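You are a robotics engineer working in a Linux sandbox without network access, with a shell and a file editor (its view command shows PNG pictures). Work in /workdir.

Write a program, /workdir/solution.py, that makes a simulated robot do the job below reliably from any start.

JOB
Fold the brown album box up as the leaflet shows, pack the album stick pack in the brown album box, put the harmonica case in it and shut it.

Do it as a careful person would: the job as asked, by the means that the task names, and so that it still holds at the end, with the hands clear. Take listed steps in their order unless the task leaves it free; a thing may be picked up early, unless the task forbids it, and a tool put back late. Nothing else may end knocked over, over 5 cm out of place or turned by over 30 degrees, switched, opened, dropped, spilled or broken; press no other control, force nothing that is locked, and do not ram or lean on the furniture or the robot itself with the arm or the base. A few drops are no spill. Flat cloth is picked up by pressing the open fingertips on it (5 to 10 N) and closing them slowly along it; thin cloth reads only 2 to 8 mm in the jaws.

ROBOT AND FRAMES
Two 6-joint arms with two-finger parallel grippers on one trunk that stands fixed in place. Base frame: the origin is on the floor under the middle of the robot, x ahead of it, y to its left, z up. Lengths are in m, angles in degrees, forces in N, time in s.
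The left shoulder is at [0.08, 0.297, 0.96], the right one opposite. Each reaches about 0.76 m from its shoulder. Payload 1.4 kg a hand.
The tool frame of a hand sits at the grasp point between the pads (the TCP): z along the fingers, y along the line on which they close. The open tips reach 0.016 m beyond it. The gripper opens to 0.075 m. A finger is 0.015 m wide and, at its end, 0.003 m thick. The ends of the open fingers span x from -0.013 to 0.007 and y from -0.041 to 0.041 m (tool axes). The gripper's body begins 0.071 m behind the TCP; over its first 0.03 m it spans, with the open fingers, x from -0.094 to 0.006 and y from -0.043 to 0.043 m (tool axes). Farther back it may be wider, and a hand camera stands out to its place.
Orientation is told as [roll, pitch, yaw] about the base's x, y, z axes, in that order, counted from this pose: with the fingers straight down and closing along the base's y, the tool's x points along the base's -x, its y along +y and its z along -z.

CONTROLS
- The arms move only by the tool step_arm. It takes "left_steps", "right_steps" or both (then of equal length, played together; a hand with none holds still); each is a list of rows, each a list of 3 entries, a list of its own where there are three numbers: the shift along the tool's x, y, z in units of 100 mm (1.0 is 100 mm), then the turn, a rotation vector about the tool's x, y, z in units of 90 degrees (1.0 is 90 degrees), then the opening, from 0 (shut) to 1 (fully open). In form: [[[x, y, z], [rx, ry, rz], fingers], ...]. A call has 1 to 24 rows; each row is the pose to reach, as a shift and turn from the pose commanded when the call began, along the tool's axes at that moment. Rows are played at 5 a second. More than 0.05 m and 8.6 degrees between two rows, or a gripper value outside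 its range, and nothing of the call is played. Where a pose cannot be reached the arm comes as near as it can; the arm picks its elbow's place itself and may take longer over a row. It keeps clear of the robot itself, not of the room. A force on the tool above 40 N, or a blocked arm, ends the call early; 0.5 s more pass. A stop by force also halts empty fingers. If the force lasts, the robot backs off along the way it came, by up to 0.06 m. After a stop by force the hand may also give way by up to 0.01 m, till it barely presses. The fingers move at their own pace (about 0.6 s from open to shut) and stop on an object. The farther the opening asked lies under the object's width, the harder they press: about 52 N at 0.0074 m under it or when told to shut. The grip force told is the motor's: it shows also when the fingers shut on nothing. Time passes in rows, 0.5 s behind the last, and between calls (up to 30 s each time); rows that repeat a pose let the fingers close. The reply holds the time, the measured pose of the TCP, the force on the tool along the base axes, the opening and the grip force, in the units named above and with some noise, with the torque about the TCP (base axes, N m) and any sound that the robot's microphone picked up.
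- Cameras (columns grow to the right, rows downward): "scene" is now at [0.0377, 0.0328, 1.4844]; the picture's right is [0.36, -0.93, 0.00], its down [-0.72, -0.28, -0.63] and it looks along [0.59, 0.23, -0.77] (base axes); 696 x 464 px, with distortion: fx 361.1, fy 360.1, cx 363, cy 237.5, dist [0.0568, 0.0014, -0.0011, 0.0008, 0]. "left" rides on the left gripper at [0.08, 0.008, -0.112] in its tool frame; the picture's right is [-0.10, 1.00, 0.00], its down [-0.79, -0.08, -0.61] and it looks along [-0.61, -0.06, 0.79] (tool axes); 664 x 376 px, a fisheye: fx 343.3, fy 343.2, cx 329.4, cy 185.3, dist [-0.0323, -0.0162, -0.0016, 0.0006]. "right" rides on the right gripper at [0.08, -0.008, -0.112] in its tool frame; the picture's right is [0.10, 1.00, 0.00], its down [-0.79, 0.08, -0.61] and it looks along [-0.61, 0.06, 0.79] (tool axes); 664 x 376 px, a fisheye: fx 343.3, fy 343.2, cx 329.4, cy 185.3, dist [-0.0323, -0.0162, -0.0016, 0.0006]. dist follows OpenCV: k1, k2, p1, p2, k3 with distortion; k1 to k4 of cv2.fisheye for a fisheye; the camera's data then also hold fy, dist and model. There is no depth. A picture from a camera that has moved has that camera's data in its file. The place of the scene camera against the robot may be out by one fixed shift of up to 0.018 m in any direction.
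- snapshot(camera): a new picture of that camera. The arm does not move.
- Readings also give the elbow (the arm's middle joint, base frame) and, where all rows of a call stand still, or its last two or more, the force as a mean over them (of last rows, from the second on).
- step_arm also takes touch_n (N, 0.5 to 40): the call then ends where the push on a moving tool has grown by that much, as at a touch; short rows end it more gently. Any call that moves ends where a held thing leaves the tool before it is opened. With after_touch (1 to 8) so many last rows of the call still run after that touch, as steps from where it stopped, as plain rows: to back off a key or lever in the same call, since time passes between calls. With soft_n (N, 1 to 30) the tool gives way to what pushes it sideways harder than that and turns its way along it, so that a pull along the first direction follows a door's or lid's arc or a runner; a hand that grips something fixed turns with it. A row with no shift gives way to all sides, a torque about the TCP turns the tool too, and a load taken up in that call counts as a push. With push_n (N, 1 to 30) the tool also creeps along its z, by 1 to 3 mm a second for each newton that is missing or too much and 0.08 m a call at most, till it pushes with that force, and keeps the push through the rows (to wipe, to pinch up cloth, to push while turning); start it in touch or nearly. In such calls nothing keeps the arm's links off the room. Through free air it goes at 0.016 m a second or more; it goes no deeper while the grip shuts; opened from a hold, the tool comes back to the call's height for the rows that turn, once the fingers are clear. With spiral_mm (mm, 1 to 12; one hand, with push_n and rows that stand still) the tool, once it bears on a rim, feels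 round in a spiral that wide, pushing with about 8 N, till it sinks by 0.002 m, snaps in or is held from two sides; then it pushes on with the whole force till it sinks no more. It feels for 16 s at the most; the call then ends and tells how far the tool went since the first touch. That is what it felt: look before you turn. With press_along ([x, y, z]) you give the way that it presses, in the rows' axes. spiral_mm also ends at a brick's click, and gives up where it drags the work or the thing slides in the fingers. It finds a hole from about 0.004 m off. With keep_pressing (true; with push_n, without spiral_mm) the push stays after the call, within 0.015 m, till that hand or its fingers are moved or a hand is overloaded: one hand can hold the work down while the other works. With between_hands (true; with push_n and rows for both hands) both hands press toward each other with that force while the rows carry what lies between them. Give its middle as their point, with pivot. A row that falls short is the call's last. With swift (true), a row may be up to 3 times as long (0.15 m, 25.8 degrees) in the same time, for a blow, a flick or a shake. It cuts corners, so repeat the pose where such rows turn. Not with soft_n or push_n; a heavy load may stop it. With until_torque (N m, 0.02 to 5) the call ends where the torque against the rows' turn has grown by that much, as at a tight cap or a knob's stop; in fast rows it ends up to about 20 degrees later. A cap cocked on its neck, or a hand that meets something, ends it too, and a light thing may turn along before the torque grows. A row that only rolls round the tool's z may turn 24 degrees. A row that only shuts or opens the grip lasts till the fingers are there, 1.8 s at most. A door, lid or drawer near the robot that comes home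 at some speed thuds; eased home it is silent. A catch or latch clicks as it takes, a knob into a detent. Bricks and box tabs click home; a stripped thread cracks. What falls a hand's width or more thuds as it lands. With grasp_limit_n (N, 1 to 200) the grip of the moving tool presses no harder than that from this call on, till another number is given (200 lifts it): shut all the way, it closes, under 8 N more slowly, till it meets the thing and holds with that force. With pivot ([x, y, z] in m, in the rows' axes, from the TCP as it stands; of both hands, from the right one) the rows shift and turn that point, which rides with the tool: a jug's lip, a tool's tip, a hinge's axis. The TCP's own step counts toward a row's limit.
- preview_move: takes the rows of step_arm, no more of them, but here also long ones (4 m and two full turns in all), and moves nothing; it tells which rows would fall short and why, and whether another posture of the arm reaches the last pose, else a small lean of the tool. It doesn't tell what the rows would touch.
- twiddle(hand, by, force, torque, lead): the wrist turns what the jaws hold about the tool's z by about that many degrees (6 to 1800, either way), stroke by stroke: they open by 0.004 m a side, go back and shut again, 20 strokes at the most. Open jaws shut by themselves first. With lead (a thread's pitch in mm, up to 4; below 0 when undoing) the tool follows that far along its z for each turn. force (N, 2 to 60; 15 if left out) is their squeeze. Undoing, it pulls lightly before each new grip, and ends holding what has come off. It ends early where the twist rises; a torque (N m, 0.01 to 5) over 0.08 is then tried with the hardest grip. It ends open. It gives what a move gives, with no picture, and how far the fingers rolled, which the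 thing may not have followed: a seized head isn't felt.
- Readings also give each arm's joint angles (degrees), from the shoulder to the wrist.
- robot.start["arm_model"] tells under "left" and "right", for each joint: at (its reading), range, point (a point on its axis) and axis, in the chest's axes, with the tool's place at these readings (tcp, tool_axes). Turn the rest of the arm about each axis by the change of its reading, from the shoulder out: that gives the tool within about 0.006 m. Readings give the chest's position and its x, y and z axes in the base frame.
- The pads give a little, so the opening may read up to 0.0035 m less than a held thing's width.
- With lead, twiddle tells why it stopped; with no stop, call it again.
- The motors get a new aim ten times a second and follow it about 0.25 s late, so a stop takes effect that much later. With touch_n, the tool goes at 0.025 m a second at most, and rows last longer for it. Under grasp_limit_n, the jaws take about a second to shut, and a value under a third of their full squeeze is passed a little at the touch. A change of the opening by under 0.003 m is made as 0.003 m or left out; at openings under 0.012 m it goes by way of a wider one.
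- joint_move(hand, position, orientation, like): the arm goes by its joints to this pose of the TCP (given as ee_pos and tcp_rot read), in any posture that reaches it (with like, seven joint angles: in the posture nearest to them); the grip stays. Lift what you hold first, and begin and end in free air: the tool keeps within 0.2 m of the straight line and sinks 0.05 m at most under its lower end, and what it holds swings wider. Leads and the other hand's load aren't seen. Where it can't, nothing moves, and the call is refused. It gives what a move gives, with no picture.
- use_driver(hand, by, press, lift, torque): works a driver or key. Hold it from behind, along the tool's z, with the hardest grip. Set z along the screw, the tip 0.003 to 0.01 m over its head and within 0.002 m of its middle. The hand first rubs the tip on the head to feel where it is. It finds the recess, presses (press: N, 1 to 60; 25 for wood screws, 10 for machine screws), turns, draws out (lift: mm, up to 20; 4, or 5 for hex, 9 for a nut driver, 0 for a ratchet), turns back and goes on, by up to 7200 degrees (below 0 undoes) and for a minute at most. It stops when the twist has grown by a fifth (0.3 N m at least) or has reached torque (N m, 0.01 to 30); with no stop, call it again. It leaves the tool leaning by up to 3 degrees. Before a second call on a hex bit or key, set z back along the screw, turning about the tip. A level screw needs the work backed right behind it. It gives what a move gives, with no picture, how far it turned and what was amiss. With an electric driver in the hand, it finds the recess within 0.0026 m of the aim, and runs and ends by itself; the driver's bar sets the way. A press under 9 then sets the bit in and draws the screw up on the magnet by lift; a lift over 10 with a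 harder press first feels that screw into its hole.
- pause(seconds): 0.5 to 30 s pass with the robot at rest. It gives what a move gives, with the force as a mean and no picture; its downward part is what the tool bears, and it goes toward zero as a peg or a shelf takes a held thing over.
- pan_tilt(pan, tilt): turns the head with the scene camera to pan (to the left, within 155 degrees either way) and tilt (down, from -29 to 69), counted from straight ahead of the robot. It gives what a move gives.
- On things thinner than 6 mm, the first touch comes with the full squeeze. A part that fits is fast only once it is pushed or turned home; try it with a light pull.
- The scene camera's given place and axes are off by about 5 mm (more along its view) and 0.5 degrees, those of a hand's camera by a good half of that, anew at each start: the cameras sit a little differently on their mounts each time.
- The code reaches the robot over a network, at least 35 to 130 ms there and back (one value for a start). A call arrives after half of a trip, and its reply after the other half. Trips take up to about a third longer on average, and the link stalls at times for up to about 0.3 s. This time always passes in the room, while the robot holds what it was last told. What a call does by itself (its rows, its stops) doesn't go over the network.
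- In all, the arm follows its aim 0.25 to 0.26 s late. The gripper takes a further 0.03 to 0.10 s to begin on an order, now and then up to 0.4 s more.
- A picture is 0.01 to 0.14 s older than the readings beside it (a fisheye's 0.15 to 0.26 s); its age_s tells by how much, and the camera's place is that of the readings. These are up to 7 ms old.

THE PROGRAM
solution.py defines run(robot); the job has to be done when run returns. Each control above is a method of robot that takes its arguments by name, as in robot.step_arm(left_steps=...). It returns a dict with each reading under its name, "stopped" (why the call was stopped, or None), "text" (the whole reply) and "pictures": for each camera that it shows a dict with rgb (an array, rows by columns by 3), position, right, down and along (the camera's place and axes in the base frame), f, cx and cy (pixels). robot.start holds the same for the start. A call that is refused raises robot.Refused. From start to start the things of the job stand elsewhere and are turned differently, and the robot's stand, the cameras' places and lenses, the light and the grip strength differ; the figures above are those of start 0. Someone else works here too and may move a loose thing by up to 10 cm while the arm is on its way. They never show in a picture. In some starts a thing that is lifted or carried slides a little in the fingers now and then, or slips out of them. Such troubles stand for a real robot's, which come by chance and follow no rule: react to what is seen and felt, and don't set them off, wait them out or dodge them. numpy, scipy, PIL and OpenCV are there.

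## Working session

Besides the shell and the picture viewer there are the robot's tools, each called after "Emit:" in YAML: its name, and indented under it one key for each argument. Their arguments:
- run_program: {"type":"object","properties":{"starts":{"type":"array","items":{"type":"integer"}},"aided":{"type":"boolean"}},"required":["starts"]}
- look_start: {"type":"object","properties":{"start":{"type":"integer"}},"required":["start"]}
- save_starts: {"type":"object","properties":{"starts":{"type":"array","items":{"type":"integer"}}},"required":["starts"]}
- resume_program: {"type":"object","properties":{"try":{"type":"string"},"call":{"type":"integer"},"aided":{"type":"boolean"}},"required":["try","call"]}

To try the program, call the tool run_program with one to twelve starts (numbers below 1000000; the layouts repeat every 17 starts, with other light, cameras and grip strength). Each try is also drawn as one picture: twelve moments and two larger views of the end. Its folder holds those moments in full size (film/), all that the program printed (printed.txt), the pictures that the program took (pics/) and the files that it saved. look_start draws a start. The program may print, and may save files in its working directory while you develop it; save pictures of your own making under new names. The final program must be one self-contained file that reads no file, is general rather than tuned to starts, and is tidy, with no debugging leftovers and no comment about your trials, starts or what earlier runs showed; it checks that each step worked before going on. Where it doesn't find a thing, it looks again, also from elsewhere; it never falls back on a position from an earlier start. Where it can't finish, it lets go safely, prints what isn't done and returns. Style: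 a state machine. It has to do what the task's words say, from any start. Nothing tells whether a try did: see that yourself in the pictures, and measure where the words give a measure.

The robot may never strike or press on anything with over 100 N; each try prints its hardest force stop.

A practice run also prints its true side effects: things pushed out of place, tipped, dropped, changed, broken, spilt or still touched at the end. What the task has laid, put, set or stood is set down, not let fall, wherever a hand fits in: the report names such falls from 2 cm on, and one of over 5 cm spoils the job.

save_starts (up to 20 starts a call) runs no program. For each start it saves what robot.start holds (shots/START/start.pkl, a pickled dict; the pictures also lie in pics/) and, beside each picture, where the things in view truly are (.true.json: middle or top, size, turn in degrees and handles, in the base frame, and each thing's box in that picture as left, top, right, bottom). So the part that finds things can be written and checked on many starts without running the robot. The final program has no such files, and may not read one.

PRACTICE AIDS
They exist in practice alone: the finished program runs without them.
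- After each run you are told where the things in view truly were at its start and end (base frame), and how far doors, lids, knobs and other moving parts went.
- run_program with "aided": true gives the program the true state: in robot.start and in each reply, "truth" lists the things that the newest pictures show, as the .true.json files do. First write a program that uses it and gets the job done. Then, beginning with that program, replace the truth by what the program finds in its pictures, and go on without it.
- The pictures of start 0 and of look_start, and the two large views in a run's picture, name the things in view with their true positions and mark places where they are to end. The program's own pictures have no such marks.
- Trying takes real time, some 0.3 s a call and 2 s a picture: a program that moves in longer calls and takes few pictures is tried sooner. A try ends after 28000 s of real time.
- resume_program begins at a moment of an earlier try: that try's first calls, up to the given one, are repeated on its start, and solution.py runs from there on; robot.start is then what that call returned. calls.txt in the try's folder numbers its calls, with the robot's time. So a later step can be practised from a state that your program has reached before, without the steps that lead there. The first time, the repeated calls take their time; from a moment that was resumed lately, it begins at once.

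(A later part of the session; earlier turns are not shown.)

```bash
cd /workdir/dev; sed -n '/^class Item/,$p' src/35_find.py; sed -n '/^class Chart/,/^def locate/p' src/35_find.py; cat t_item.py | head -30
```

```text
class Item:
    """A thing to be packed: a block that is told by its colour."""

    DIRECTIONS = np.array([(cos(a), sin(a)) for a in range(0, 360, 12)])

    def __init__(self, name, size, colour, berth):
        self.name, self.dimensions, self.colour, self.berth = name, np.array(size), np.array(colour), berth
        self.size, self.footing = self.dimensions, None

    def corners(self, footing=None, size=None):
        return (footing or self.footing).world((CUBE + EZ) * (self.size if size is None else size) / 2)

    def top(self):
        grid = [(x, y, 1) for x in np.linspace(-0.5, 0.5, 11) for y in np.linspace(-0.5, 0.5, 5)]
        return self.footing.world(grid * self.size)

    def find(self, view, camera, table):
        """Fits the block, flat or on edge, to the patch of its colour; tells whether it was there."""
        patch = (view.tint(self.colour) > 0.13) & (view.blind == 0)
        patch = cv2.morphologyEx(patch.astype(np.uint8), cv2.MORPH_CLOSE, np.ones((3, 3), np.uint8))
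        cut = cv2.dilate(np.pad(view.blind[2:-2, 2:-2], 2, constant_values=1), np.ones((5, 5), np.uint8))
        fits = []
        for outline in cv2.findContours(patch, cv2.RETR_EXTERNAL, cv2.CHAIN_APPROX_NONE)[0]:
            pixels = outline[:, 0]
            ground = shadow(camera, camera.place + camera.rays(pixels))
            area = cv2.contourArea(cv2.convexHull(ground[:, :2].astype(np.float32))) / self.dimensions[:2].prod()
            if not 0.4 < area < 3.5 or (abs(table.local(ground.mean(0))[:2]) > TABLE_SIZE / 2 + 0.04).any():
                continue
            extent = ground[:, :2] @ self.DIRECTIONS.T
            whole = cut[tuple(pixels[extent.argmax(0)].T[::-1])] == 0
            if whole.mean() < 0.6:
                continue

            def misfit(x, size):
                edge = shadow(camera, self.corners(Footing(x[:2] / 1000, x[2]), size))[:, :2] @ self.DIRECTIONS.T
                excess = (edge.max(0) - extent.max(0)) * 1000 - blur
                return np.where(excess > 0, excess * (0.05 + 0.6 * whole), excess)

            blur = np.linalg.norm(ground.mean(0) - camera.place) / camera.focal[0] * 500
            axis = np.linalg.svd(ground[:, :2] - ground[:, :2].mean(0), full_matrices=False)[2][0]
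            for size, handicap in ((self.dimensions, 1), (self.dimensions[[0, 2, 1]], 3)):
                fit = least_squares(misfit, [*ground.mean(0)[:2] * 1000, np.arctan2(axis[1], axis[0]) / RAD],
                                    loss="soft_l1", args=(size,))
                fits.append((abs(fit.fun).mean() * handicap, Footing(fit.x[:2] / 1000, fit.x[2]), size))
        error, footing, size = min(fits, key=lambda fit: fit[0], default=(np.inf, None, None))
        if error < 5:
            self.footing, self.size = footing, size
        return error < 5


def packing_list():
    return [Item("album stick pack", (0.085, 0.05, 0.018), (1, -1, 0), -38),
            Item("harmonica case", (0.108, 0.036, 0.023), (-1.4, 0, 1.4), 40)]
class Chart:
    """A square map of the table's plane; columns run along x and rows along y."""

    def __init__(self, middle, half, cell):
        self.middle, self.cell, self.count = np.array(middle[:2], float), cell, int(half / cell)
        self.shape = (2 * self.count + 1,) * 2

    def warp(self, camera, image, falloff=0):
        """The picture laid on the table; far parts count for less by this power of their distance."""
        k = np.arange(-self.count, self.count + 1) * self.cell
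        ground = np.dstack([*np.meshgrid(self.middle[0] + k, self.middle[1] + k), np.full(self.shape, TABLE)])
        rays = unit(ground - camera.place)
        pixels = np.where((rays @ camera.axes[2] > 0.1)[..., None], camera.project(ground), -9)
        laid = cv2.remap(image.astype(np.float32), pixels.astype(np.float32), None, cv2.INTER_LINEAR)
        return laid * (abs(rays[..., 2]) ** falloff).astype(np.float32) if falloff else laid

    def fill(self, polygons, ring=0):
        """Ones within the polygons, and minus ones in a ring of this width round them."""
        mask = np.zeros(self.shape, np.float32)
        for polygon in polygons:
            corners = (np.array(polygon)[:, :2] - self.middle) / self.cell + self.count
            cv2.fillConvexPoly(mask, cv2.convexHull(np.round(corners * 8).astype(np.int32)), 1, shift=3)
        size = 2 * int(ring / self.cell) + 1
        return 2 * mask - cv2.dilate(mask, cv2.getStructuringElement(cv2.MORPH_ELLIPSE, (size, size)))

    def overlay(self, level, stencil, turns):
        """The footing of the stencil's middle at which it agrees best with the map, and how well."""
        best, middle = (-np.inf,), (len(stencil) - 1) / 2
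        for turn in turns:
            turned = cv2.warpAffine(stencil, cv2.getRotationMatrix2D((middle, middle), -turn, 1), stencil.shape)
            _, score, _, corner = cv2.minMaxLoc(cv2.matchTemplate(level.astype(np.float32), turned, cv2.TM_CCORR))
            best = max(best, (score, corner, turn))
        place = self.middle + (np.array(best[1]) + middle - self.count) * self.cell
        return Footing(place, best[2]), best[0] / abs(stencil).sum()

    def search(self, level, stencil, span):
        rough = self.overlay(level, stencil, range(-span, span + 1, 4))[0]
        return self.overlay(level, stencil, rough.turn + np.arange(-3, 3.1))


def shadow(camera, points):
    """Where the rays from the camera through these points meet the table."""
    rays = points - camera.place
    return camera.place + rays * ((TABLE - camera.place[2]) / np.minimum(rays[..., 2:], -0.01))


def rectangle(length, width):
    return np.array([(1, 1, 0), (-1, 1, 0), (-1, -1, 0), (1, -1, 0)]) * (length / 2, width / 2, 0)


class Footing:
    """Where a thing stands on the table and how it is turned."""

    def __init__(self, place, turn):
        self.place, self.turn, self.R = np.array([*place[:2], TABLE]), turn, rot(EZ * turn)

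    def world(self, points):
        return self.place + np.asarray(points) @ self.R.T

    def local(self, points):
        return (points - self.place) @ self.R


WORKSPACE = (0.5, 0.15)
TABLE_SIZE = np.array([0.80, 0.935])
LEAFLET = np.array([(x, y, z) for x, z in ((0, 0), (0.134, 0.265), (0.193, 0)) for y in (-0.21, 0.21)])


def overlay_card(belief, view, x, span, turn):
    """Slides and turns the card's shadow over the picture; gives the state at which it lies best."""
    camera, box = belief.camera(view, x)[0], belief.part["box"]
    cell, middle = 0.0025 if camera.fisheye and turn < 20 else 0.005, x[box][:2] / 1000
    chart = Chart(middle, 0.4 + span, cell)
    stencil = Chart(middle, 0.4, cell).fill([shadow(camera, slab) for slab in CARD.slabs(belief.frames(x))], 0.02)
    footing, _ = chart.search(chart.warp(camera, view.card, 2 * camera.fisheye), stencil, turn)
    x = x.copy()
    x[box] = (*footing.place[:2] * 1000, x[box][2] + footing.turn)
    return x


def scan_crease(belief, view, x, crease, angles):
    """Tries these angles of a crease against the picture; gives the state with the best."""
    camera, moving, x = belief.camera(view, x)[0], carried_by(crease), x.copy()
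    still, scores = np.zeros(view.card.shape, np.uint8), []
    for i, slab in enumerate(CARD.slabs(belief.frames(x))):
        if i not in moving:
            paint_hull(still, camera, slab)
    flutes = np.minimum(view.flutes, 0.2) * (1 - view.blind)
    for angle in angles:
        x[belief.slot(crease)] = angle
        frames, mask = belief.frames(x), still.copy()
        slabs = CARD.slabs(frames)
        for i in moving:
            paint_hull(mask, camera, slabs[i])
        _, pixels, normals = CARD.rims(frames, camera, moving)
        beside = np.maximum(sample(flutes, pixels + normals * 6), sample(flutes, pixels - normals * 6))
        scores.append(view.card[mask > 0].sum() + 400 * (sample(flutes, pixels) - beside).sum())
    x[belief.slot(crease)] = angles[np.argmax(scores)]
    return x


def locate(belief, view, unsure=None, span=0.03, turn=4):
from lib import *
from lay import truth,truepose
ims=[]
for s in (0,1,3,4,7,12,13,14):
    D=pickle.load(open(f'scans/{s}.pkl','rb')); b=Belief(D['start']); v=View('scene',*D['views'][0]); b.admit(v); T=truth(s)
    b.reset(b.part['box'],truepose(T)*[1e3,1e3,1],[.1,.1,.1]); 
    for r in ((12,8,5,3),(5,3)): b.x,b.cov,share,n=b.fit_card(v,r)
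    cam=b.camera(v)[0]
    for it in packing_list():
        t=T[it.name]; it.footing=Footing(t['centre'],t['yaw']); px=cam.project(it.corners()); c=px.mean(0).astype(int); x0,y0=c-32
        lv=v.rgb@it.colour/(v.rgb.sum(2)+25)
        a=cv2.resize(v.picture['rgb'][y0:y0+64,x0:x0+64,::-1],None,fx=3.5,fy=3.5,interpolation=cv2.INTER_NEAREST); m=cv2.resize((lv[y0:y0+64,x0:x0+64]>0.2).astype(np.uint8),None,fx=3.5,fy=3.5,interpolation=cv2.INTER_NEAREST)
        cv2.drawContours(a,cv2.findContours(m,cv2.RETR_LIST,cv2.CHAIN_APPROX_NONE)[0],-1,(0,255,0),1)
        cv2.polylines(a,[cv2.convexHull(((px-(x0,y0)+.5)*3.5).astype(np.int32))],True,(0,255,255),1); ims.append(a)
cv2.imwrite('/tmp/m.png',np.vstack([np.hstack(ims[i:i+8]) for i in (0,8)]))
```

```bash
cd /workdir/dev; cat > iv.py <<'E'
import sys,pickle,numpy as np,cv2
from lib import *
ims=[]
for f in sys.argv[2:]:
    d=pickle.load(open(f'/workdir/runs/{sys.argv[1]}/{f}.pkl','rb')); rgb=cv2.imdecode(d['pic']['rgb'],1); v=View(d['name'],{**d['pic'],'rgb':rgb},d['arms']); im=rgb[:,:,::-1].copy()
    for it in packing_list():
        m=((v.tint(it.colour)>0.13)&(v.blind==0)).astype(np.uint8); cv2.drawContours(im,cv2.findContours(m,cv2.RETR_LIST,cv2.CHAIN_APPROX_NONE)[0],-1,(0,255,0),1)
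    ims.append(im)
cv2.imwrite('/tmp/m.png',np.hstack(ims))
E
python3 iv.py 063_start0 i0346 i0348; sed -n '/^class View/,/^class Belief/p' src/30_est.py | head -60
```

```text
class View:
    """One picture with the arms' readings at that time."""

    def __init__(self, name, picture, arms):
        self.name, self.picture, self.arms = name, picture, arms
        self.rgb = cv2.GaussianBlur(picture["rgb"].astype(np.float32), (0, 0), 0.7)
        self.chroma = self.rgb / (self.rgb.sum(2, keepdims=True) + 25)
        red = self.chroma @ (1, 0, -1)
        grey = (abs(red) < 0.12) & (self.rgb.sum(2) > 200)
        grey &= red <= (np.percentile(red[grey], 30) if grey.any() else 0)
        self.neutral = np.median(self.chroma[grey], axis=0) if grey.any() else np.zeros(3)
        self.brown = self.tint((1, 0, -1))      # naught on the table, 0.16 on card
        self.blind = None

    def tint(self, colour):
        return (self.chroma - self.neutral) @ np.array(colour, np.float32)

    @cached_property
    def card(self):
        """One where the picture shows card, minus one where it shows none, naught where the robot is."""
        return np.clip((self.brown - 0.1) / 0.04, -1, 1) * (1 - self.blind)

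    @cached_property
    def flutes(self):
        """How much the picture is speckled with small dark holes, as the card's cut edges are."""
        light = cv2.GaussianBlur(np.log(self.picture["rgb"].sum(2, dtype=np.float32) + 40), (0, 0), 0.6)
        holes = cv2.morphologyEx(light, cv2.MORPH_BLACKHAT, cv2.getStructuringElement(cv2.MORPH_ELLIPSE, (7, 7)))
        return cv2.GaussianBlur(holes, (0, 0), 1.3)


# ---------------------------------------------------------------- what is known of the arms, cameras and card

class Belief:
```

View /tmp/m.png

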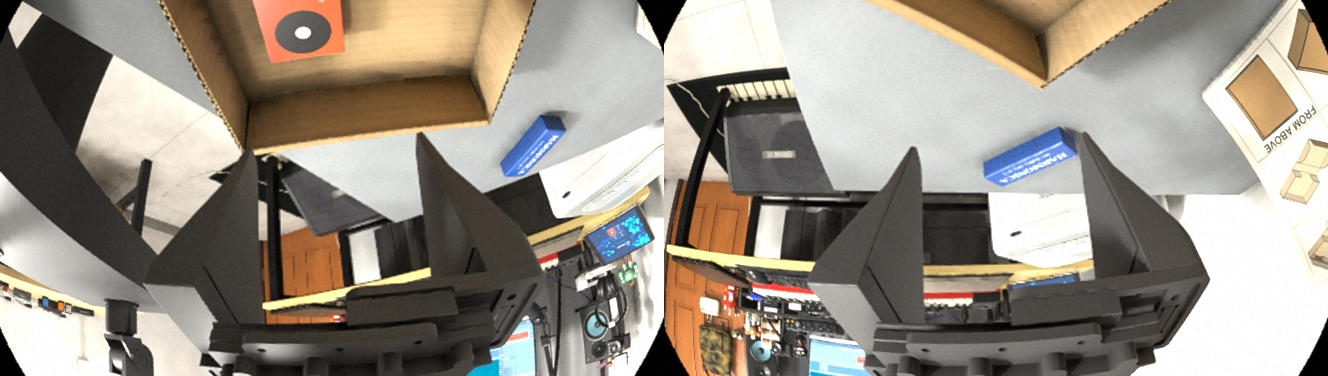

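```bash
cd /workdir/dev; cat > t.py <<'E'
from lib import *
import glob
def stats(v,col,tag):
    t=v.tint(col); m=(t>0.13).astype(np.uint8); n,l,s,c=cv2.connectedComponentsWithStats(m); o=[]
    for i in np.argsort(-s[1:,4])[:3]+1: o.append('%d@%d,%d:%.2f'%(s[i,4],*c[i],np.percentile(t[l==i],75)))
    print(tag,*o)
for f in sorted(glob.glob('../runs/063*/i*.pkl'))[:5]:
    d=pickle.load(open(f,'rb')); v=View(d['name'],{**d['pic'],'rgb':cv2.imdecode(d['pic']['rgb'],1)},d['arms']); stats(v,np.array((1,-1,0)),f[-9:])
from lay import truth
for s in range(17):
    D=pickle.load(open(f'scans/{s}.pkl','rb')); b=Belief(D['start']); v=View('scene',*D['views'][0]); b.admit(v); T=truth(s); cam=b.camera(v)[0]; o=[]
    for it in packing_list():
        t=T[it.name]; m=np.zeros(v.brown.shape,np.uint8); cv2.fillConvexPoly(m,cv2.convexHull(cam.project(it.corners(Footing(t['centre'],t['yaw']))).astype(np.int32)),1); x=v.tint(it.colour)[m>0]; o.append('%.2f'%np.percentile(x[x>0.13],75))
    card=v.tint((1,-1,0))[(v.brown>0.12)&(v.brown<0.25)]
    print(s,*o,'card %.2f'%np.median(card),end=' | ')
E
python3 t.py
```

```text
i0334.pkl 8092@284,112:0.20 1299@101,338:0.41
i0346.pkl 3727@309,263:0.21 3233@439,99:0.14 3081@299,26:0.23
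i0348.pkl 4905@29,311:0.20 3750@54,219:0.20 400@116,287:0.37
i0354.pkl 8707@325,91:0.36 166@223,85:0.14 89@494,198:0.15
i0366.pkl 6687@326,70:0.33 1100@471,165:0.14 162@579,365:0.34
0 0.29 0.39 card 0.07 | 1 0.25 0.34 card 0.06 | 2 0.29 0.34 card 0.06 | 3 0.29 0.37 card 0.06 | 4 0.26 0.36 card 0.06 | 5 0.28 0.36 card 0.06 | 6 0.28 0.44 card 0.07 | 7 0.26 0.39 card 0.07 | 8 0.29 0.38 card 0.07 | 9 0.27 0.39 card 0.07 | 10 0.30 0.43 card 0.07 | 11 0.29 0.36 card 0.07 | 12 0.26 0.40 card 0.06 | 13 0.28 0.36 card 0.07 | 14 0.30 0.36 card 0.07 | 15 0.30 0.36 card 0.07 | 16 0.29 0.39 card 0.07 | 
```

```bash
cd /workdir/dev; cat > t.py <<'E'
from lib import *
import glob
def stats(v,col,tag):
    t=v.tint(col); u=v.tint((1,-2,1)); m=(t>0.13).astype(np.uint8); n,l,s,c=cv2.connectedComponentsWithStats(m); o=[]
    for i in np.argsort(-s[1:,4])[:3]+1: o.append('%d@%d,%d:%.2f %.2f..%.2f'%(s[i,4],*c[i],np.percentile(t[l==i],75),*np.percentile(u[l==i],(10,90))))
    print(tag,*o)
for f in sorted(glob.glob('../runs/063*/i*.pkl'))[:5]:
    d=pickle.load(open(f,'rb')); v=View(d['name'],{**d['pic'],'rgb':cv2.imdecode(d['pic']['rgb'],1)},d['arms']); stats(v,np.array((1,-1,0)),f[-9:])
from lay import truth
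for s in range(17):
    D=pickle.load(open(f'scans/{s}.pkl','rb')); b=Belief(D['start']); v=View('scene',*D['views'][0]); b.admit(v); T=truth(s); cam=b.camera(v)[0]; o=[]
    it=packing_list()[0]; u=v.tint((1,-2,1))
    t=T[it.name]; m=np.zeros(v.brown.shape,np.uint8); cv2.fillConvexPoly(m,cv2.convexHull(cam.project(it.corners(Footing(t['centre'],t['yaw']))).astype(np.int32)),1); x=v.tint(it.colour)
    print(s,'%.2f'%np.percentile(u[(m>0)&(x>0.13)],5),'card %.2f'%np.median(u[(v.brown>0.12)&(v.brown<0.25)]),end=' | ')
E
python3 t.py
```

```text
i0334.pkl 8092@284,112:0.20 0.06..0.17 1299@101,338:0.41 0.14..0.43
i0346.pkl 3727@309,263:0.21 0.06..0.07 3233@439,99:0.14 -0.01..0.00 3081@299,26:0.23 0.09..0.15
i0348.pkl 4905@29,311:0.20 0.05..0.08 3750@54,219:0.20 0.05..0.07 400@116,287:0.37 0.14..0.39
i0354.pkl 8707@325,91:0.36 0.10..0.24 166@223,85:0.14 0.01..0.04 89@494,198:0.15 -0.01..0.01
i0366.pkl 6687@326,70:0.33 0.10..0.24 1100@471,165:0.14 -0.01..0.01 162@579,365:0.34 0.11..0.39
0 0.11 card -0.01 | 1 0.09 card -0.03 | 2 0.08 card -0.03 | 3 0.08 card -0.03 | 4 0.09 card -0.03 | 5 0.09 card -0.03 | 6 0.10 card -0.02 | 7 0.10 card -0.02 | 8 0.10 card -0.02 | 9 0.10 card -0.02 | 10 0.10 card -0.02 | 11 0.10 card -0.02 | 12 0.08 card -0.03 | 13 0.09 card -0.02 | 14 0.09 card -0.02 | 15 0.10 card -0.02 | 16 0.10 card -0.02 | 
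```

```bash
cd /workdir/dev; python3 - <<'E'
from ed import *
edit('35_find.py',('patch = (view.tint(self.colour) > 0.13) & (view.blind == 0)','patch = (view.tint(self.colour.T).min(-1) > 0.13) & (view.blind == 0)'),
('(1, -1, 0), -38)','[(1.1, -1.1, 0), (3.7, -7.4, 3.7)], -38)'),('(-1.4, 0, 1.4), 40)','[(-1.4, 0, 1.4)], 40)'))
edit('40_arm.py',('''            cut_short = stop or "out of reach" in reply["text"]
''','''            cut_short = stop or "out of reach" in reply["text"]
            for arm in self.arms.values() if stop else ():      # a stop leaves the resting arm slack too
                plans.setdefault(arm, [(*arm.command, arm.opening)] * len(rows))
'''))
edit('55_strokes.py',('''        return [self.pose(self.berth, 70, WIDE), self.pose(self.berth, THICK)]
''','''        return [self.vantage(self.berth), self.pose(self.berth, 70, WIDE), self.pose(self.berth, THICK)]

    def vantage(self, footing):
        pose = self.pose(footing, 0, WIDE)
        back = pose.R @ (0.02, 0, -0.075)
        return pose.but(at=pose.at + back + EZ * (0.07 - back[2]))
'''))
edit('70_job.py',('packer.pose(item.footing, 60, WIDE)','packer.vantage(item.footing)'),('packer.pose(item.footing, 90, WIDE)','packer.vantage(item.footing)'),
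('[low, packer.pose(footing, 60, 16)]','[low, packer.pose(footing, 60, 16), packer.vantage(footing)]'))
edit('dbg.py',("    for k, v in sorted(tangles(T).items()):\n        if k in OPT.get","    if name in OPT.get('forces', ()): s += ' F%.0f,%.0f' % (r['left_contact_force'][2], r['right_contact_force'][2])\n    for k, v in sorted(tangles(T).items()):\n        if k in OPT.get"))
E
grep -n "^DOWN\|CAMERA\|mount" src/10_geom.py src/30_est.py | head -12; sed -n '/def reset/,/def /p;/def loosen/,/def /p' src/30_est.py
```

```text
src/10_geom.py:61:DOWN = np.diag([-1.0, 1.0, -1.0])
src/30_est.py:102:           + [(0, s) for s in (2.3, 2.3, 3.6, 0.3, 0.3, 0.3)]                        # camera mount
src/30_est.py:114:        self.mount = {}
src/30_est.py:118:            self.mount[hand] = ((np.array(picture["position"]) - start[hand + "_ee_pos"]) @ R, axes @ R)
src/30_est.py:182:        place, axes = self.mount[view.name]
src/30_est.py:229:        """Learns how a hand's camera is mounted from the open fingertips in its picture."""
    def reset(self, index, value, spread):
        index = np.atleast_1d(index)
        self.x[index] = value
        self.cov[index, :] = self.cov[:, index] = 0
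        self.cov[index, index] = np.square(spread)

    def loosen(self, index, spread):
    def loosen(self, index, spread):
        self.cov[index, index] += np.square(spread)

    # -- the arms

    def link_error(self, hand, q, lag, load, x=None):
```

```bash
cd /workdir/dev; python3 - <<'E'
from ed import *
cut('55_strokes.py','class Closer(Straddle):',None,'''class Closer(Straddle):
    """Gets under the end of the lid, lifts it and brings it over; `total` is its fold plus that of the back wall."""

    AJAR = 155
    WAYS = ((1, -1), range(-25, 26, 5))

    def __init__(self, frames, flip, lean):
        super().__init__(frames, "back", 0, flip, lean)
        self.lever, self.proud = 52, 0      # where the finger bears at last: how far along the lid, and how far off it

    @property
    def outline(self):
        return [self.pose((200, 120), 0, -15, WIDE), self.entry(0), self.tip((228, 3), -50)] + [
            self.on_lid(total) for total in (30, 60, 90, 135, 180)]

    @property
    def duet(self):
        return [self.on_lid(135), self.on_lid(self.AJAR + 11, 4)]

    def tip(self, place, tilt, gap=0, **loads):
        return self.pose(place, -gap / 2 - 3, tilt, gap, **loads)

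    @staticmethod
    def lid_at(total, along):
        """A point of the lid's outer face."""
        return polar(48.9, min(90, 0.85 * total)) + polar(along, total) + polar(THICK / 2, total - 90)

    def on_lid(self, total, inward=0, press=0):
        along = np.interp(total, (0, 25, 60, 90, 120), (146, 143, 128, 90, self.lever))
        off = np.interp(total, (0, 25, 60, 120), (5, 6, 0, self.proud))
        force = np.interp(total, (0, 30, 90, 120), (0.5, 1, 1.5, 3))
        return self.tip(self.lid_at(total, along) + polar(off, total - 90), np.interp(total, (30, 90), (-50, -33)),
                        np.interp(total, (105, 135), (0, 60)), inward=force * sin(total) + (total < 25) + inward,
                        press=press - force * cos(total))

    def entry(self, total):
        return self.tip((245, 60), -50) if total < 35 else self.tip(self.lid_at(min(total, 115) - 30, 120), -45)

    def sweep(self, arm, start):
        if start < 35:
            arm.glide(self.tip((245, 40), -50), self.tip((232, 12), -50))
            arm.glide(self.tip((228, 3), -50, press=2), self.tip((197, 3), -50, press=1, inward=1.5), speed=0.02)
        totals = [total for total in (10, 20, 30, *range(45, 136, 15)) if total > min(start, 115) - 30]
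        arm.glide(*[self.on_lid(total) for total in totals], speed=0.06)

    def bear(self, arm, total):
        """Notes where the finger is on a lid that is seen to stand at this angle."""
        place = self.measure(arm, -arm.width * 500 - 3) - self.lid_at(total, 0)
        self.lever, self.proud = np.clip(place @ polar(1, total), 35, 70), np.clip(place @ polar(1, total - 90), -8, 8)

    def leave(self, arm):
        arm.glide(self.tip((-self.lever + 4, 60), -33, 72), self.tip((-self.lever + 4, 130), -33, 72), speed=0.04)


class Tucker(Straddle):
    """Holds the box down while the lid comes over, and then tucks the flap in."""

    WAYS = Closer.WAYS

    def __init__(self, frames, flip, lean):
        super().__init__(frames, "front", 0, flip, lean)

    @property
    def outline(self):
        return [self.aside(), self.hold(40), self.hold(press=12), self.on_flap(Closer.AJAR, 45, 34)]

    @property
    def duet(self):
        return [self.hold(press=12), self.tip((-23, 58), inward=4)]

    def tip(self, place, **loads):
        return self.pose(place, -1.5, -45, 0, **loads)

    def hold(self, up=0, press=0):
        return self.pose((-3, 50 + up), 0, -40, 0, press=press)

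    def aside(self):
        return self.tip((70, 100))

    def on_flap(self, total, flap, along, inward=0):
        out, up = Closer.lid_at(total, 153.1) + polar(along, total + flap) + polar(THICK / 2, total + flap - 90)
        return self.tip((-out - 2 * HALF_Y, up), inward=inward)

    def tuck(self, arm, closer, lid):
        """Bends the flap in and goes down with it till its edge is behind the front wall."""
        rig, total = arm.rig, lid.AJAR
        arm.glide(self.on_flap(total, 30, 45), self.on_flap(total, 45, 34), speed=0.04)
        for flap, along, force in ((60, 32, 0.8), (80, 30, 2.3), (100, 28, 3.5)):
            rig.follow({arm: self.on_flap(total, flap, along, force), closer: lid.on_lid(total, force)})
        for lower, place in ((0, (-23, 86)), (4, (-23, 76)), (8, (-22, 66)), (12, (-20, 58)), (16, (-19, 55))):
            rig.follow({arm: self.tip(place, inward=4), closer: lid.on_lid(total + lower, 4, lower / 8)})
        arm.lead = np.zeros(3)
        rig.move({arm: [self.tip((15, 67))], closer: [lid.on_lid(total + 17, press=2)]}, speed=0.05)
        closer.glide(lid.on_lid(180, press=5), speed=0.03)
        closer.lead = np.zeros(3)

    def press(self, arm):
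        arm.glide(self.tip((10, 90)), self.tip((-28, 85)), self.tip((-28, 62)))
        arm.glide(self.tip((-28, 51), press=9), speed=0.02, dwell=3)
''')
cut('70_job.py','    def lid(self, attempt):','    def let_go(self):','''    def lid(self, attempt):
        (closer, reach), (arm, way) = self.make_room(self.ahead("lid"))
        self.park(closer)
        tucker, total = self.get_ready(arm, Tucker, way), self.angle("back") + self.angle("lid")
        lid = self.get_ready(closer, Closer, reach) if total < 35 else Closer(self.belief.frames(), *reach)
        self.travel(closer, lid.entry(total))
        arm.glide(tucker.hold(40), tucker.hold(10))
        arm.glide(tucker.hold(press=12), speed=0.02)
        lid.sweep(closer, total)
        arm.glide(tucker.pose((15, 66), 0, -40, 0), tucker.aside())
        for total in (143, 150, lid.AJAR):
            self.rig.follow({closer: lid.on_lid(total)})
        self.belief.reset(self.belief.slot("back"), 90, 1)
        self.touched(lid=(45, 62, 80))
        if self.glance(arm):
            lid, tucker = Closer(self.belief.frames(), *reach), Tucker(self.belief.frames(), *way)
            lid.bear(closer, self.angle("back") + self.angle("lid"))
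        for _ in range(2):
            self.rig.follow({closer: lid.on_lid(lid.AJAR)})
        tucker.tuck(arm, closer, lid)
        tucker.press(arm)
        lid.leave(closer)
        self.belief.reset([self.belief.slot(c) for c in ("back", "wing L", "wing R", "flap")], 90, 2)
        self.touched(lid=(78, 89, 92))
        self.park(closer)
        arm.glide(tucker.tip((-28, 58)), tucker.tip((-20, 90)), tucker.aside(), speed=0.04, dwell=5)
        if not self.glance(arm):
            self.touched(back=(55, 68, 90), lid=(30, 48, 90), flap=(30, 60, 100))
            self.look(arm, tucker.aside())
        if self.angle("back") + self.angle("lid") < 174 or self.angle("flap") < 75:
            return "lid"
        self.park(arm)
        return "done"

''')
edit('65_bench.py',('''    def look(self, arm, pose):
''','''    def glance(self, arm, span=0.03, turn=4):
        """Measures the card with a hand's camera where it is; tells whether it was found."""
        found = locate(self.belief, self.rig.view(arm.hand), self.unsure, span, turn)
        if found:
            self.watcher, self.unsure = arm, {}
        return found

    def look(self, arm, pose):
'''),('''            if locate(self.belief, self.rig.view(arm.hand), self.unsure, span, turn):
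                self.watcher, self.unsure = arm, {}
                return
''','''            if self.glance(arm, span, turn):
                return
'''))
E
cat > x1.py <<'E'
OPT['forces'] = ('roll', 'clamp', 'lock')
class Clicker: pass
_pl = packing_list()
_pack = Job.pack
def pack(self, attempt):
    for it in self.loose: it.colour = next(i.colour for i in _pl if i.name == it.name)
    return _pack(self, attempt)
Job.pack = pack
E
./mk.sh o.py st.py x1.py
```

```text
(no output)
```

Emit:
resume_program:
  try: "055_start0"
  call: 277
  aided: true

```text
start 0: the program ran to its end; ended at 1278 s after 355 calls; force stops 1, the hardest at 40 N; side effects: none; picture: runs/064_start0/film.png
truly, at the start (base frame, m): brown album box middle [0.436, 0.229, 0.741], turned 41.0 degrees; album stick pack middle [0.543, -0.026, 0.749], turned 178.0 degrees; brown album box inside top [0.435, 0.23, 0.743], turned 41.0 degrees; harmonica case middle [0.638, 0.041, 0.751], turned -84.0 degrees; brown album box left back ear middle [0.275, 0.23, 0.741], turned to 0.0 degrees (shut 90.0, open 0.0); brown album box back wall middle [0.366, 0.309, 0.741], turned to -0.0 degrees (shut 90.0, open 0.0); brown album box left lid wing middle [0.214, 0.316, 0.741], turned to 0.0 degrees (shut 90.0, open 0.0); brown album box left side middle [0.344, 0.15, 0.741], turned to 0.0 degrees (shut 90.0, open 0.0); brown album box lid middle [0.3, 0.386, 0.741], turned to 0.0 degrees (shut 90.0, open 0.0); brown album box right back ear middle [0.458, 0.388, 0.741], turned to 0.0 degrees (shut 90.0, open 0.0); brown album box lid flap middle [0.237, 0.459, 0.741], turned to 0.0 degrees (shut 90.0, open 0.0); brown album box left front ear middle [0.415, 0.069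, 0.741], turned to -0.0 degrees (shut 90.0, open 0.0); brown album box right lid wing middle [0.382, 0.461, 0.741], turned to 0.0 degrees (shut 90.0, open 0.0); brown album box front wall middle [0.505, 0.149, 0.741], turned to -0.0 degrees (shut 90.0, open 0.0); brown album box right side middle [0.527, 0.308, 0.741], turned to 0.0 degrees (shut 90.0, open 0.0); brown album box wall top middle [0.524, 0.128, 0.741], turned to -0.0 degrees (shut 90.0, open 0.0)
truly, at the end (base frame, m): brown album box middle [0.587, -0.117, 0.741], turned 10.0 degrees; album stick pack middle [0.541, -0.112, 0.752], turned -80.0 degrees; brown album box inside top [0.586, -0.115, 0.743], turned 10.0 degrees; harmonica case middle [0.62, -0.095, 0.754], turned -83.0 degrees; album box leaflet middle [0.581, 0.472, 0.873], turned -48.0 degrees; shirt basket middle [0.103, 0.841, 0.785], turned -135.0 degrees
truly, parts that move: brown album box left back ear turns from 90 (shut) to 0 (open) degrees: 0 at the start, 0 to 108.6 on the way, 94.9 at the end; brown album box back wall turns from 90 (shut) to 0 (open) degrees: -0 at the start, -0 to 90.5 on the way, 25.6 at the end; brown album box left lid wing turns from 90 (shut) to 0 (open) degrees: 0 at the start, 0 to 159.1 on the way, 75.9 at the end; brown album box left side turns from 90 (shut) to 0 (open) degrees: 0 at the start, 0 to 90.3 on the way, 89 at the end; brown album box lid turns from 90 (shut) to 0 (open) degrees: 0 at the start, -5 to 90.3 on the way, 50.5 at the end; brown album box right back ear turns from 90 (shut) to 0 (open) degrees: 0 at the start, 0 to 109.3 on the way, 90.1 at the end; brown album box lid flap turns from 90 (shut) to 0 (open) degrees: 0 at the start, -1.8 to 108.3 on the way, 38.5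 at the end; brown album box left front ear turns from 90 (shut) to 0 (open) degrees: -0 at the start, -0 to 94.1 on the way, 89.6 at the end
Stopped, as it did not come right in several tries. Not done: shut the lid.
```

```bash
cd /workdir/dev; FROM='^310 ' W=130 N=200 ./last 'roll|clamp|lock|leave|ITEM|carry|==|release' | sed '/== wings/q'; FROM='== lid' W=150 ./last
```

```text
#### 064_start0
310 roll R B(-45,43) A(1,32) th-13 w47 F15,5 inner=12 top=89
311 roll R B(-45,37) A(-5,31) th-9 w40 F15,7 inner=17 sL=90 top=93
312 roll R B(-38,31) A(-5,28) th-4 w33 F16,6 feR=91 inner=30 top=96
313 roll R B(-35,14) A(-5,14) th-0 w30 F16,9 inner=52
314 roll R B(-31,8) A(-5,8) th-0 w26 g2 F15,8 inner=60
315 clamp R B(-26,9) A(-5,9) th-2 w21 g20 F13,9 inner=75 top=87
316 clamp R B(-11,9) A(-2,9) th-1 w8 g52 F16,6 feL=90 inner=107 top=73
317 leave L (106,55,26) w28
318 leave L (103,57,84) w28
320 lock L (76,-73,60) w0 g40 F0,5
321 lock L (74,-72,52) w0 g40 F17,5
322 lock R B(-6,1) A(5,1) th1 w10 F16,2 inner=93 top=86 box(374,166,17) !heard: click, click
323 lock L (75,-73,114) w0 g40 F-0,4
324 lock R B(-14,2) A(14,3) th1 w28 F-0,-0
325 lock R B(-15,72) A(13,72) th1 w28 F-0,-1
== ears 0 call 328 t=720 back=8 beL=91 beR=88 front=89 feL=90 feR=90 inner=93 sL=89 sR=89 top=86
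== pack 0 call 328 t=720 back=8 beL=91 beR=88 front=89 feL=90 feR=90 inner=93 sL=89 sR=89 top=86
332 ITEM album r [530.9 -25.6] -2 true [543. -26. 749.] 178
336 carry R (102,-236,13) w49 g21
337 carry R (38,-126,67) w49 g22
338 carry R (-38,-1,70) w49 g21
339 carry R (-38,-1,18) w49 g22
340 carry R (-42,-2,6) w49 g22
341 release R (-42,-3,7) w63
342 release R (-42,-2,77) w63
344 ITEM album r [320.3 159.6] 107 true [335. 153. 752.] -73
== pack 1 call 344 t=751 
== fetch 0 call 344 t=751 back=8 beL=91 beR=88 front=89 feL=90 feR=90 inner=93 sL=89 sR=89 top=86
346 ITEM harmo r [631.4  42.3] 97 true [638.  41. 751.] -84
353 ITEM harmo r [477.8   0.5] 101 true [482.  -5. 751.] -80
== pack 2 call 353 t=772 
358 ITEM harmo l [471.2  -3.4] -80 true [482.  -5. 751.] -80
362 carry L (50,-189,12) w36 g27
363 carry L (46,-103,68) w36 g26
364 carry L (39,0,70) w36 g26
365 carry L (38,-1,19) w36 g27
366 carry L (35,3,5) w36 g26
367 release L (35,3,4) w50
368 release L (33,3,82) w50
370 ITEM harmo l [396.9 176.2] -73 true [407. 178. 754.] -73
== pack 3 call 370 t=804 
== wings 0 call 370 t=804 back=8 beL=91 beR=88 front=89 feL=90 feR=90 inner=93 sL=89 sR=89 top=86
#### 064_start0
== lid 0 call 472 t=988 back=2 beL=91 beR=88 flap=54 front=89 feL=90 feR=90 inner=93 sL=90 sR=89 top=86 wL=94 wR=94
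ROOM [('l', 1, 25), ('r', -1, 25)] '12') [459.9  56.6  29.5]
475 LOOK r ok 0.99 dbox[-11.6   0.2  -0. ] beR=91/88
477 LOOK l ok 0.72 dbox[-12.5  -1.   -0.2]
479 lid R (10,-81,68) w0 g36
480 lid R (4,-83,50) w0 g36
481 sweep L B(235,9) A(235,9) th-50 w0 g36
482 sweep L B(197,2) A(197,2) th-51 w0 g36 box(474,49,30)
483 sweep L B(22,140) A(22,140) th-35 w0 g36 back=57 lid=32 box(476,47,28)
484 sweep L B(-37,90) A(12,56) th-34 w60 back=90 beR=90 lid=36
485 lid R (8,-155,103) w0 g36
486 lid L (-5,66,70) w60 lid=45
487 lid L (-6,62,65) w60 lid=51
488 lid L (-4,62,60) w60 lid=57
489 LOOK r ok 0.85 dbox[-11.    0.4   0.7] back=88/90 lid=60/57 sR=92/89
490 lid L (-7,70,56) w60 lid=64
491 lid L (-6,70,55) w60
492 tuck R B(10,102) A(10,102) th-45 w0 g36
493 tuck L (-6,69,54) w60 R B(5,93) A(5,93) th-45 w0 g36 flap=58 lid=67
494 tuck L (-7,68,54) w60 R B(-4,90) A(-4,90) th-45 w0 g36 flap=71
495 tuck L (-6,69,54) w60 R B(-17,89) A(-17,89) th-45 w0 g36 back=85 flap=85 lid=75
496 tuck L (-6,69,54) w60 R B(-19,88) A(-19,88) th-45 w0 g36 box(476,49,28)
497 tuck L (-4,68,52) w60 R B(-20,79) A(-20,79) th-45 w0 g36 flap=82 lid=78 box(476,53,29)
498 tuck L (-2,69,51) w60 R B(-20,77) A(-20,77) th-45 w0 g36
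499 tuck L (-2,69,50) w60 R B(-19,76) A(-19,76) th-48 w0 g36
500 tuck L (-2,68,49) w60 R B(-19,75) A(-19,75) th-50 w0 g36
501 tuck L (-2,67,41) w61 g3 R B(17,70) A(17,70) th-46 w0 g36 back=88 flap=38 lid=88
502 tuck L (-2,66,40) w61 g4 flap=33
503 press R B(-24,66) A(-24,66) th-45 w0 g36
504 press R B(-26,54) A(-26,54) th-45 w0 g36 flap=-0 lid=90
505 leave L B(-41,130) A(19,91) th-34 w72
507 lid R (5,-157,104) w0 g36 flap=21 lid=53
508 lid R (5,-157,104) w0 g36
509 LOOK r ok 0.83 dbox[-10.1  -0.3   0.4] back=94/89 wL=90/94 lid=91/53 flap=90/21 wR=90/93
== lid 1 call 509 t=1056 
ROOM [('l', 1, 20), ('r', -1, 25)] '12') [465.5  52.9  29.3]
510 travel L w0 g36 back=49
511 lid R (9,-82,69) w0 g36
512 lid R (-16,-95,3) w0 g36 STOP stopped in row 5 (right hand): the force on the tool passed its limit at 40 N (t
513 sweep L B(-32,112) A(16,76) th-37 w60 back=61 beL=100 beR=101 lid=62 box(484,42,28)
514 lid R (3,-155,100) w0 g36 back=63 beL=107 beR=108 box(486,40,28)
515 lid L (-3,60,79) w60 box(493,18,28)
516 lid L (-4,61,75) w60
517 lid L (-4,60,56) w60 box(497,3,27)
518 LOOK r FAIL 0.45 dbox[-22.9  29.7   1.5] beL=90/108 back=90/64 lid=62/61 beR=88/108
  box mirrored
519 lid L (-5,82,32) w60 back=56 beL=98 beR=94 box(508,-29,27)
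520 lid L (-10,86,27) w60 back=52 beR=90 lid=56 box(509,-32,27)
521 tuck R B(10,97) A(10,97) th-44 w0 g36
522 tuck L (-6,79,44) w60 R B(-2,90) A(-2,90) th-45 w0 g36
523 tuck L (-6,75,52) w60 R B(-17,88) A(-17,88) th-46 w0 g36
524 tuck L (-1,72,51) w60 R B(-25,90) A(-25,90) th-46 w0 g36 back=57
525 tuck L (-3,72,50) w60 R B(-29,86) A(-29,86) th-47 w0 g36
526 tuck L (-5,76,46) w60 R B(-23,80) A(-23,80) th-48 w0 g36 back=55
527 tuck L (-5,78,40) w60 R B(-20,65) A(-20,65) th-48 w0 g36 lid=58
528 tuck L (-6,78,36) w60 R B(-20,59) A(-20,59) th-48 w0 g36
529 tuck L (-7,81,34) w60 R B(-17,58) A(-17,58) th-48 w0 g36
530 tuck L (-9,92,28) w60 R B(14,58) A(14,58) th-46 w0 g36 back=52 lid=56
531 tuck L (-6,97,18) w60
532 press R B(-27,62) A(-27,62) th-44 w0 g36
533 press R B(-17,8) A(-17,8) th-39 w0 g36
534 leave L B(-29,128) A(31,89) th-33 w72
536 lid R (3,-155,101) w0 g36
537 lid R (3,-155,101) w0 g36
538 LOOK r ok 0.76 dbox[-8.8  2.5  0.4] beL=108/96 back=97/52 wL=90/93 lid=90/54 beR=108/90 flap=90/21
== lid 2 call 538 t=1104 
PLACE [500.2 -30.3  27.3] -> [520.   20.   17.3] 5 18 cpu 0
539 travel R w75 back=44 lid=53 wL=74 box(466,-41,39)
540 LOOK r FAIL 0.42 dbox[ 34.   10.5 -12.2] back=52/44 wL=93/74
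  box mirrored
PLACE [457.4 -38.3  39.9] -> [500.   40.   23.3] 7 20 cpu 0
543 travel L w75 back=38 flap=39 lid=66 wL=76 box(428,-53,53)
544 travel L w74 back=32 flap=61 lid=57 box(425,-56,51)
545 LOOK l FAIL 0.00 dbox[ 32.2  17.4 -11.1] back=44/32 wL=74/76 lid=53/57 flap=21/61
  box mirrored
PLACE [416.4 -53.3  51.3] -> [500.   40.   23.3] 9 20 cpu 0
546 travel L w74 back=39 flap=46 lid=53
547 LOOK l FAIL 0.00 dbox[-8.8  2.5  0.4] back=32/39 lid=57/53 flap=61/46
  box mirrored
548 take L (-97,30,39) w32 back=8 lid=87
549 take L (-97,31,36) w2 g52
550 slide_box L (50,63,38) w2 g52 box(511,35,23)
551 leave L (51,63,38) w28 back=6 box(511,35,23)
552 leave L (58,62,89) w28 back=27 lid=55
554 LOOK l ok 0.78 dbox[12.  13.1 17.4] back=43/27 lid=57/54
  box mirrored
ROOM [('l', 1, -10), ('r', -1, 25)] '18') [503.2  37.5  23.5]
555 travel L w74 flap=38 lid=36
556 travel R w0 g40 back=13
557 LOOK r FAIL 0.47 dbox[-8.8  1.7  0.5] back=27/13 lid=54/36 flap=46/38
  box mirrored
559 lid R (4,-82,62) w0 g40
560 lid R (3,-82,54) w0 g40
561 sweep L B(-12,128) A(-12,128) th-35 w0 g40 back=46 lid=70
562 sweep L B(-28,124) A(20,89) th-37 w60 beR=94 wL=73 box(527,27,16)
563 lid R (4,-156,100) w0 g40 beR=98 wR=92 box(534,0,15)
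564 lid L (16,58,77) w60 beL=96 box(536,-15,16)
565 lid L (15,63,67) w60 back=44 beR=96 lid=73
566 lid L (-2,71,42) w60 back=32 beR=91 lid=63 wL=76 box(538,-38,19)
567 LOOK r FAIL 0.06 dbox[-30.4  62.9  14.7] back=90/32 lid=62/63
  box mirrored
568 lid L (-12,90,39) w60 lid=57 box(560,-79,18)
569 lid L (-1,82,50) w60 back=37 box(564,-82,16)
570 tuck R B(12,96) A(12,96) th-45 w0 g40
571 tuck L (3,81,55) w60 R B(3,94) A(3,94) th-45 w0 g40
572 tuck L (4,76,59) w60 R B(-14,91) A(-14,91) th-45 w0 g40 back=40 box(565,-84,15)
573 tuck L (5,74,60) w60 R B(-26,89) A(-26,89) th-46 w0 g40
574 tuck L (7,73,60) w60 R B(-29,89) A(-29,89) th-47 w0 g40
575 tuck L (7,77,57) w60 R B(-24,78) A(-24,78) th-48 w0 g40 lid=59
576 tuck L (6,80,51) w60 R B(-21,64) A(-21,64) th-48 w0 g40 back=37
577 tuck L (5,80,46) w60 R B(-20,59) A(-20,59) th-48 w0 g40
578 tuck L (4,82,44) w60 R B(-18,53) A(-18,53) th-48 w0 g41 back=34
579 tuck L (2,96,35) w60 R B(19,64) A(19,64) th-46 w0 g40 back=28 lid=53
580 tuck L (2,106,17) w60
581 press R B(-24,61) A(-24,61) th-45 w0 g40
582 press R B(-14,21) A(-14,21) th-41 w0 g40
583 leave L B(-25,125) A(35,86) th-33 w72 back=39
584 travel L w75 back=26
585 lid R (4,-158,101) w0 g40
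586 lid R (4,-158,101) w0 g40
587 LOOK r FAIL 0.22 dbox[-41.   62.3  -6.2] back=90/26 wL=90/76 lid=89/51 flap=90/38
  box mirrored
== lid 3 call 587 t=1198 
PLACE [557.  -81.9  15.7] -> [540.    0.   17.3] 6 16 cpu 0
589 LOOK r ok 0.84 dbox[-9.7  2.7  0.2]
590 take R (-100,-22,30) w32
591 take R (-99,-21,29) w2 g52 lid=51
592 slide_box R (-92,54,29) w2 g52 box(551,-8,17)
593 leave R (-92,56,29) w28
594 leave R (-91,56,82) w28
596 LOOK r ok 0.90 dbox[-10.6   3.5  -0.2] back=28/26 lid=48/50
ROOM [('l', 1, -25), ('r', -1, 25)] '16') [540.   -4.7  16.5]
598 LOOK r ok 1.00 dbox[-10.6   1.9  -0.1]
600 lid R (3,-81,66) w0 g38
601 lid R (2,-82,54) w0 g38
602 sweep L B(-29,123) A(19,88) th-37 w60 back=48 beR=96 lid=70 wL=72 box(570,-17,7)
603 lid R (4,-158,102) w0 g39 beR=102 box(570,-39,7)
604 lid L (20,58,89) w60 box(571,-53,8)
605 lid L (19,60,79) w60 box(572,-56,8)
606 lid L (19,61,73) w60
607 LOOK r FAIL 0.16 dbox[-23.6  30.7   4.4] beL=97/95 back=90/48 wL=75/72 lid=62/71 beR=91/102
  box mirrored
608 lid L (-26,92,19) w60 back=22 beR=90 lid=56 wL=76 box(574,-103,15)
609 lid L (-12,81,39) w60 back=35 lid=53 box(580,-108,13)
610 tuck R B(10,102) A(10,102) th-45 w0 g38
611 tuck L (-1,71,54) w60 R B(-1,91) A(-1,91) th-45 w0 g38 back=38 box(585,-113,10)
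612 tuck L (3,66,62) w60 R B(-16,92) A(-16,92) th-46 w0 g39 back=41
613 tuck L (5,60,66) w60 R B(-25,88) A(-25,88) th-46 w0 g38 lid=55 box(586,-115,9)
614 tuck L (7,65,64) w60 R B(-29,87) A(-29,87) th-47 w0 g38 back=39
615 tuck L (7,69,56) w60 R B(-23,81) A(-23,81) th-48 w0 g39 back=34 lid=58
616 tuck L (5,70,49) w60 R B(-22,67) A(-22,67) th-48 w0 g39 back=32
617 tuck L (4,72,41) w60 R B(-19,57) A(-19,57) th-48 w0 g38 back=29
618 tuck L (-1,74,37) w60 R B(-17,56) A(-17,56) th-48 w0 g39 lid=55 box(587,-117,10)
619 tuck L (-0,89,29) w60 R B(14,67) A(14,67) th-46 w0 g39 back=26 lid=51
620 tuck L (1,97,17) w60
621 press R B(-25,63) A(-25,63) th-45 w0 g38
622 press R B(-17,21) A(-17,21) th-41 w0 g38
623 leave L B(-30,123) A(30,85) th-32 w72 back=35
624 travel L w74 back=26
625 lid R (5,-155,102) w0 g38
626 lid R (5,-155,101) w0 g38
627 LOOK r FAIL 0.15 dbox[-34.   81.5   2.2] back=90/26 wL=90/76 lid=89/50 beR=102/90 flap=90/38
  box mirrored
628 let_go L (-251,691,280) w74
629 let_go L (-251,691,280) w74
630 let_go R (2,-74,102) w20
631 let_go R (2,-74,102) w20
END t=1278 back=26 beL=95 beR=90 flap=38 front=89 feL=90 feR=90 inner=94 lid=50 sL=89 sR=89 top=85 wL=76 wR=91
```

```bash
cd /workdir/runs; for d in 04* 05[0-2]*; do if grep -q "flap=" $d/log.txt 2>/dev/null; then echo "$d: $(tail -1 $d/log.txt | cut -c1-190)"; fi; done | tail -12; cat ../dev/r4.py | head -60 | cut -c1-220
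```

```text
040_start13: 455 off tip [-54. 148.] felt [-0.4  0.3] back=72 inner=94 beL=90 wL=94 lid=54 flap=89 beR=90 wR=98 box(489,51,14,z0,t0)
041_start13: 461 later tip [-55. 153.] felt [-0.3  0.3] back=70 inner=94 beL=90 wL=94 lid=58 flap=92 beR=88 wR=98 box(481,57,12,z0,t0)
042_start13:   TEXT 435 left hand OOR: row 1 (row 1: the arm would meet the other arm; short by 0.015 m and 2.0 degrees)
043_start13: 450 later tip [-14. 130.] felt [-0.8 -1.2] back=66 inner=94 beL=90 wL=94 lid=58 flap=39 beR=88 wR=97 box(487,52,14,z0,t0)
044_start13: 447 later tip [-15. 131.] felt [-0.3 -0.3] back=88 inner=94 beL=90 wL=94 lid=95 flap=85 beR=89 wR=97 box(486,55,14,z0,t0)
047_start13: END t=366 back=0 beL=-1 beR=0 flap=0 front=0 feL=-0 feR=0 inner=-0 lid=-0 sL=84 sR=6 top=-0 wL=0 wR=0
047_start15: END t=367 back=-0 beL=-1 beR=0 flap=0 front=0 feL=-2 feR=0 inner=-0 lid=0 sL=83 sR=52 top=-0 wL=0 wR=0
047_start4: END t=496 back=0 beL=-4 beR=0 flap=0 front=0 feL=88 feR=0 inner=-0 lid=-0 sL=84 sR=74 top=-0 wL=0 wR=0
047_start6: END t=427 back=-0 beL=-0 beR=0 flap=0 front=0 feL=-0 feR=0 inner=-0 lid=0 sL=83 sR=0 top=0 wL=0 wR=0

def run(robot):
    rig, b = restore(robot, BLOB); L, R = rig.arms['left'], rig.arms['right']
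    g = CUR['g'] = Straddle(b.frames(), 'back', 0, 1, -5); h = Straddle(b.frames(), 'front', 0, -1, 10)
    def tip(place, tilt, gap=0, **k): return g.pose(place, -gap / 2 - 3, tilt, gap, **k)
    def on_lid(total, inward=0): return tip(lid_at(total, 52), -33, 60, inward=3 * sin(total) + inward, press=-3 * cos(total))
    a = b.angles(); total = a['back'] + a['lid']; sv = Servo(rig); sv.last[L] = on_lid(155); sv.lead[L] = np.array([-6.4, 3.1, -3.1]) / 1000; sv.last[L].at += sv.lead[L]
    def on_flap(total, flap, r, f=0):
        p = lid_at(total, 153.1) + polar(r, total + flap) + polar(1.5, total + flap - 90)
        return h.pose((-p[0] - 163.4, p[1]), -1.5, -45, 0, inward=f)
    R.glide(on_flap(total, 30, 45), on_flap(total, 45, 34), speed=0.04)
    def show(t): lidrep(rig, t); P('    ', h.measure(R.here().at), '%.1f' % (R.felt() @ h.out))
    for flap in (60, 80, 100):
        f = np.interp(flap, (50, 95), (0, 3.5))
        sv.go({R: on_flap(total, flap, np.interp(flap, (55, 100), (33, 28)), f), L: on_lid(155, f)}); show('flap %d' % flap)
    for d, z in ((0, 86), (4, 76), (8, 66), (11, 58)):
        sv.go({R: h.pose((-23, z), -1.5, -45, 0, inward=4), L: on_lid(155 + d, 4)}); show('down %d' % d)
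    rig.view('scene')
    together(rig, {R: [h.pose((15, 65), 0, -45, 0)], L: [on_lid(168).but(push=-EZ * 5)]}, sv.last); lidrep(rig, 'off'); save(rig, 'tucked')
    R.glide(h.pose((100, 130), 0, -45, 0)); last = on_lid(168).but(push=-EZ * 5)
    for total, f in ((174, 6), (180, 8), (180, 12)):
        pose = on_lid(total).but(push=-EZ * f); L.glide(pose, start=last, speed=0.04); last = pose; lidrep(rig, 'lid %d' % total)
    L.glide(tip((-48, 58), -33, 72), tip((-48, 150), -33, 72), start=last, speed=0.04); lidrep(rig, 'off'); rig.view('scene'); rig.call('pause', seconds=20); lidrep(rig, 'later')
```

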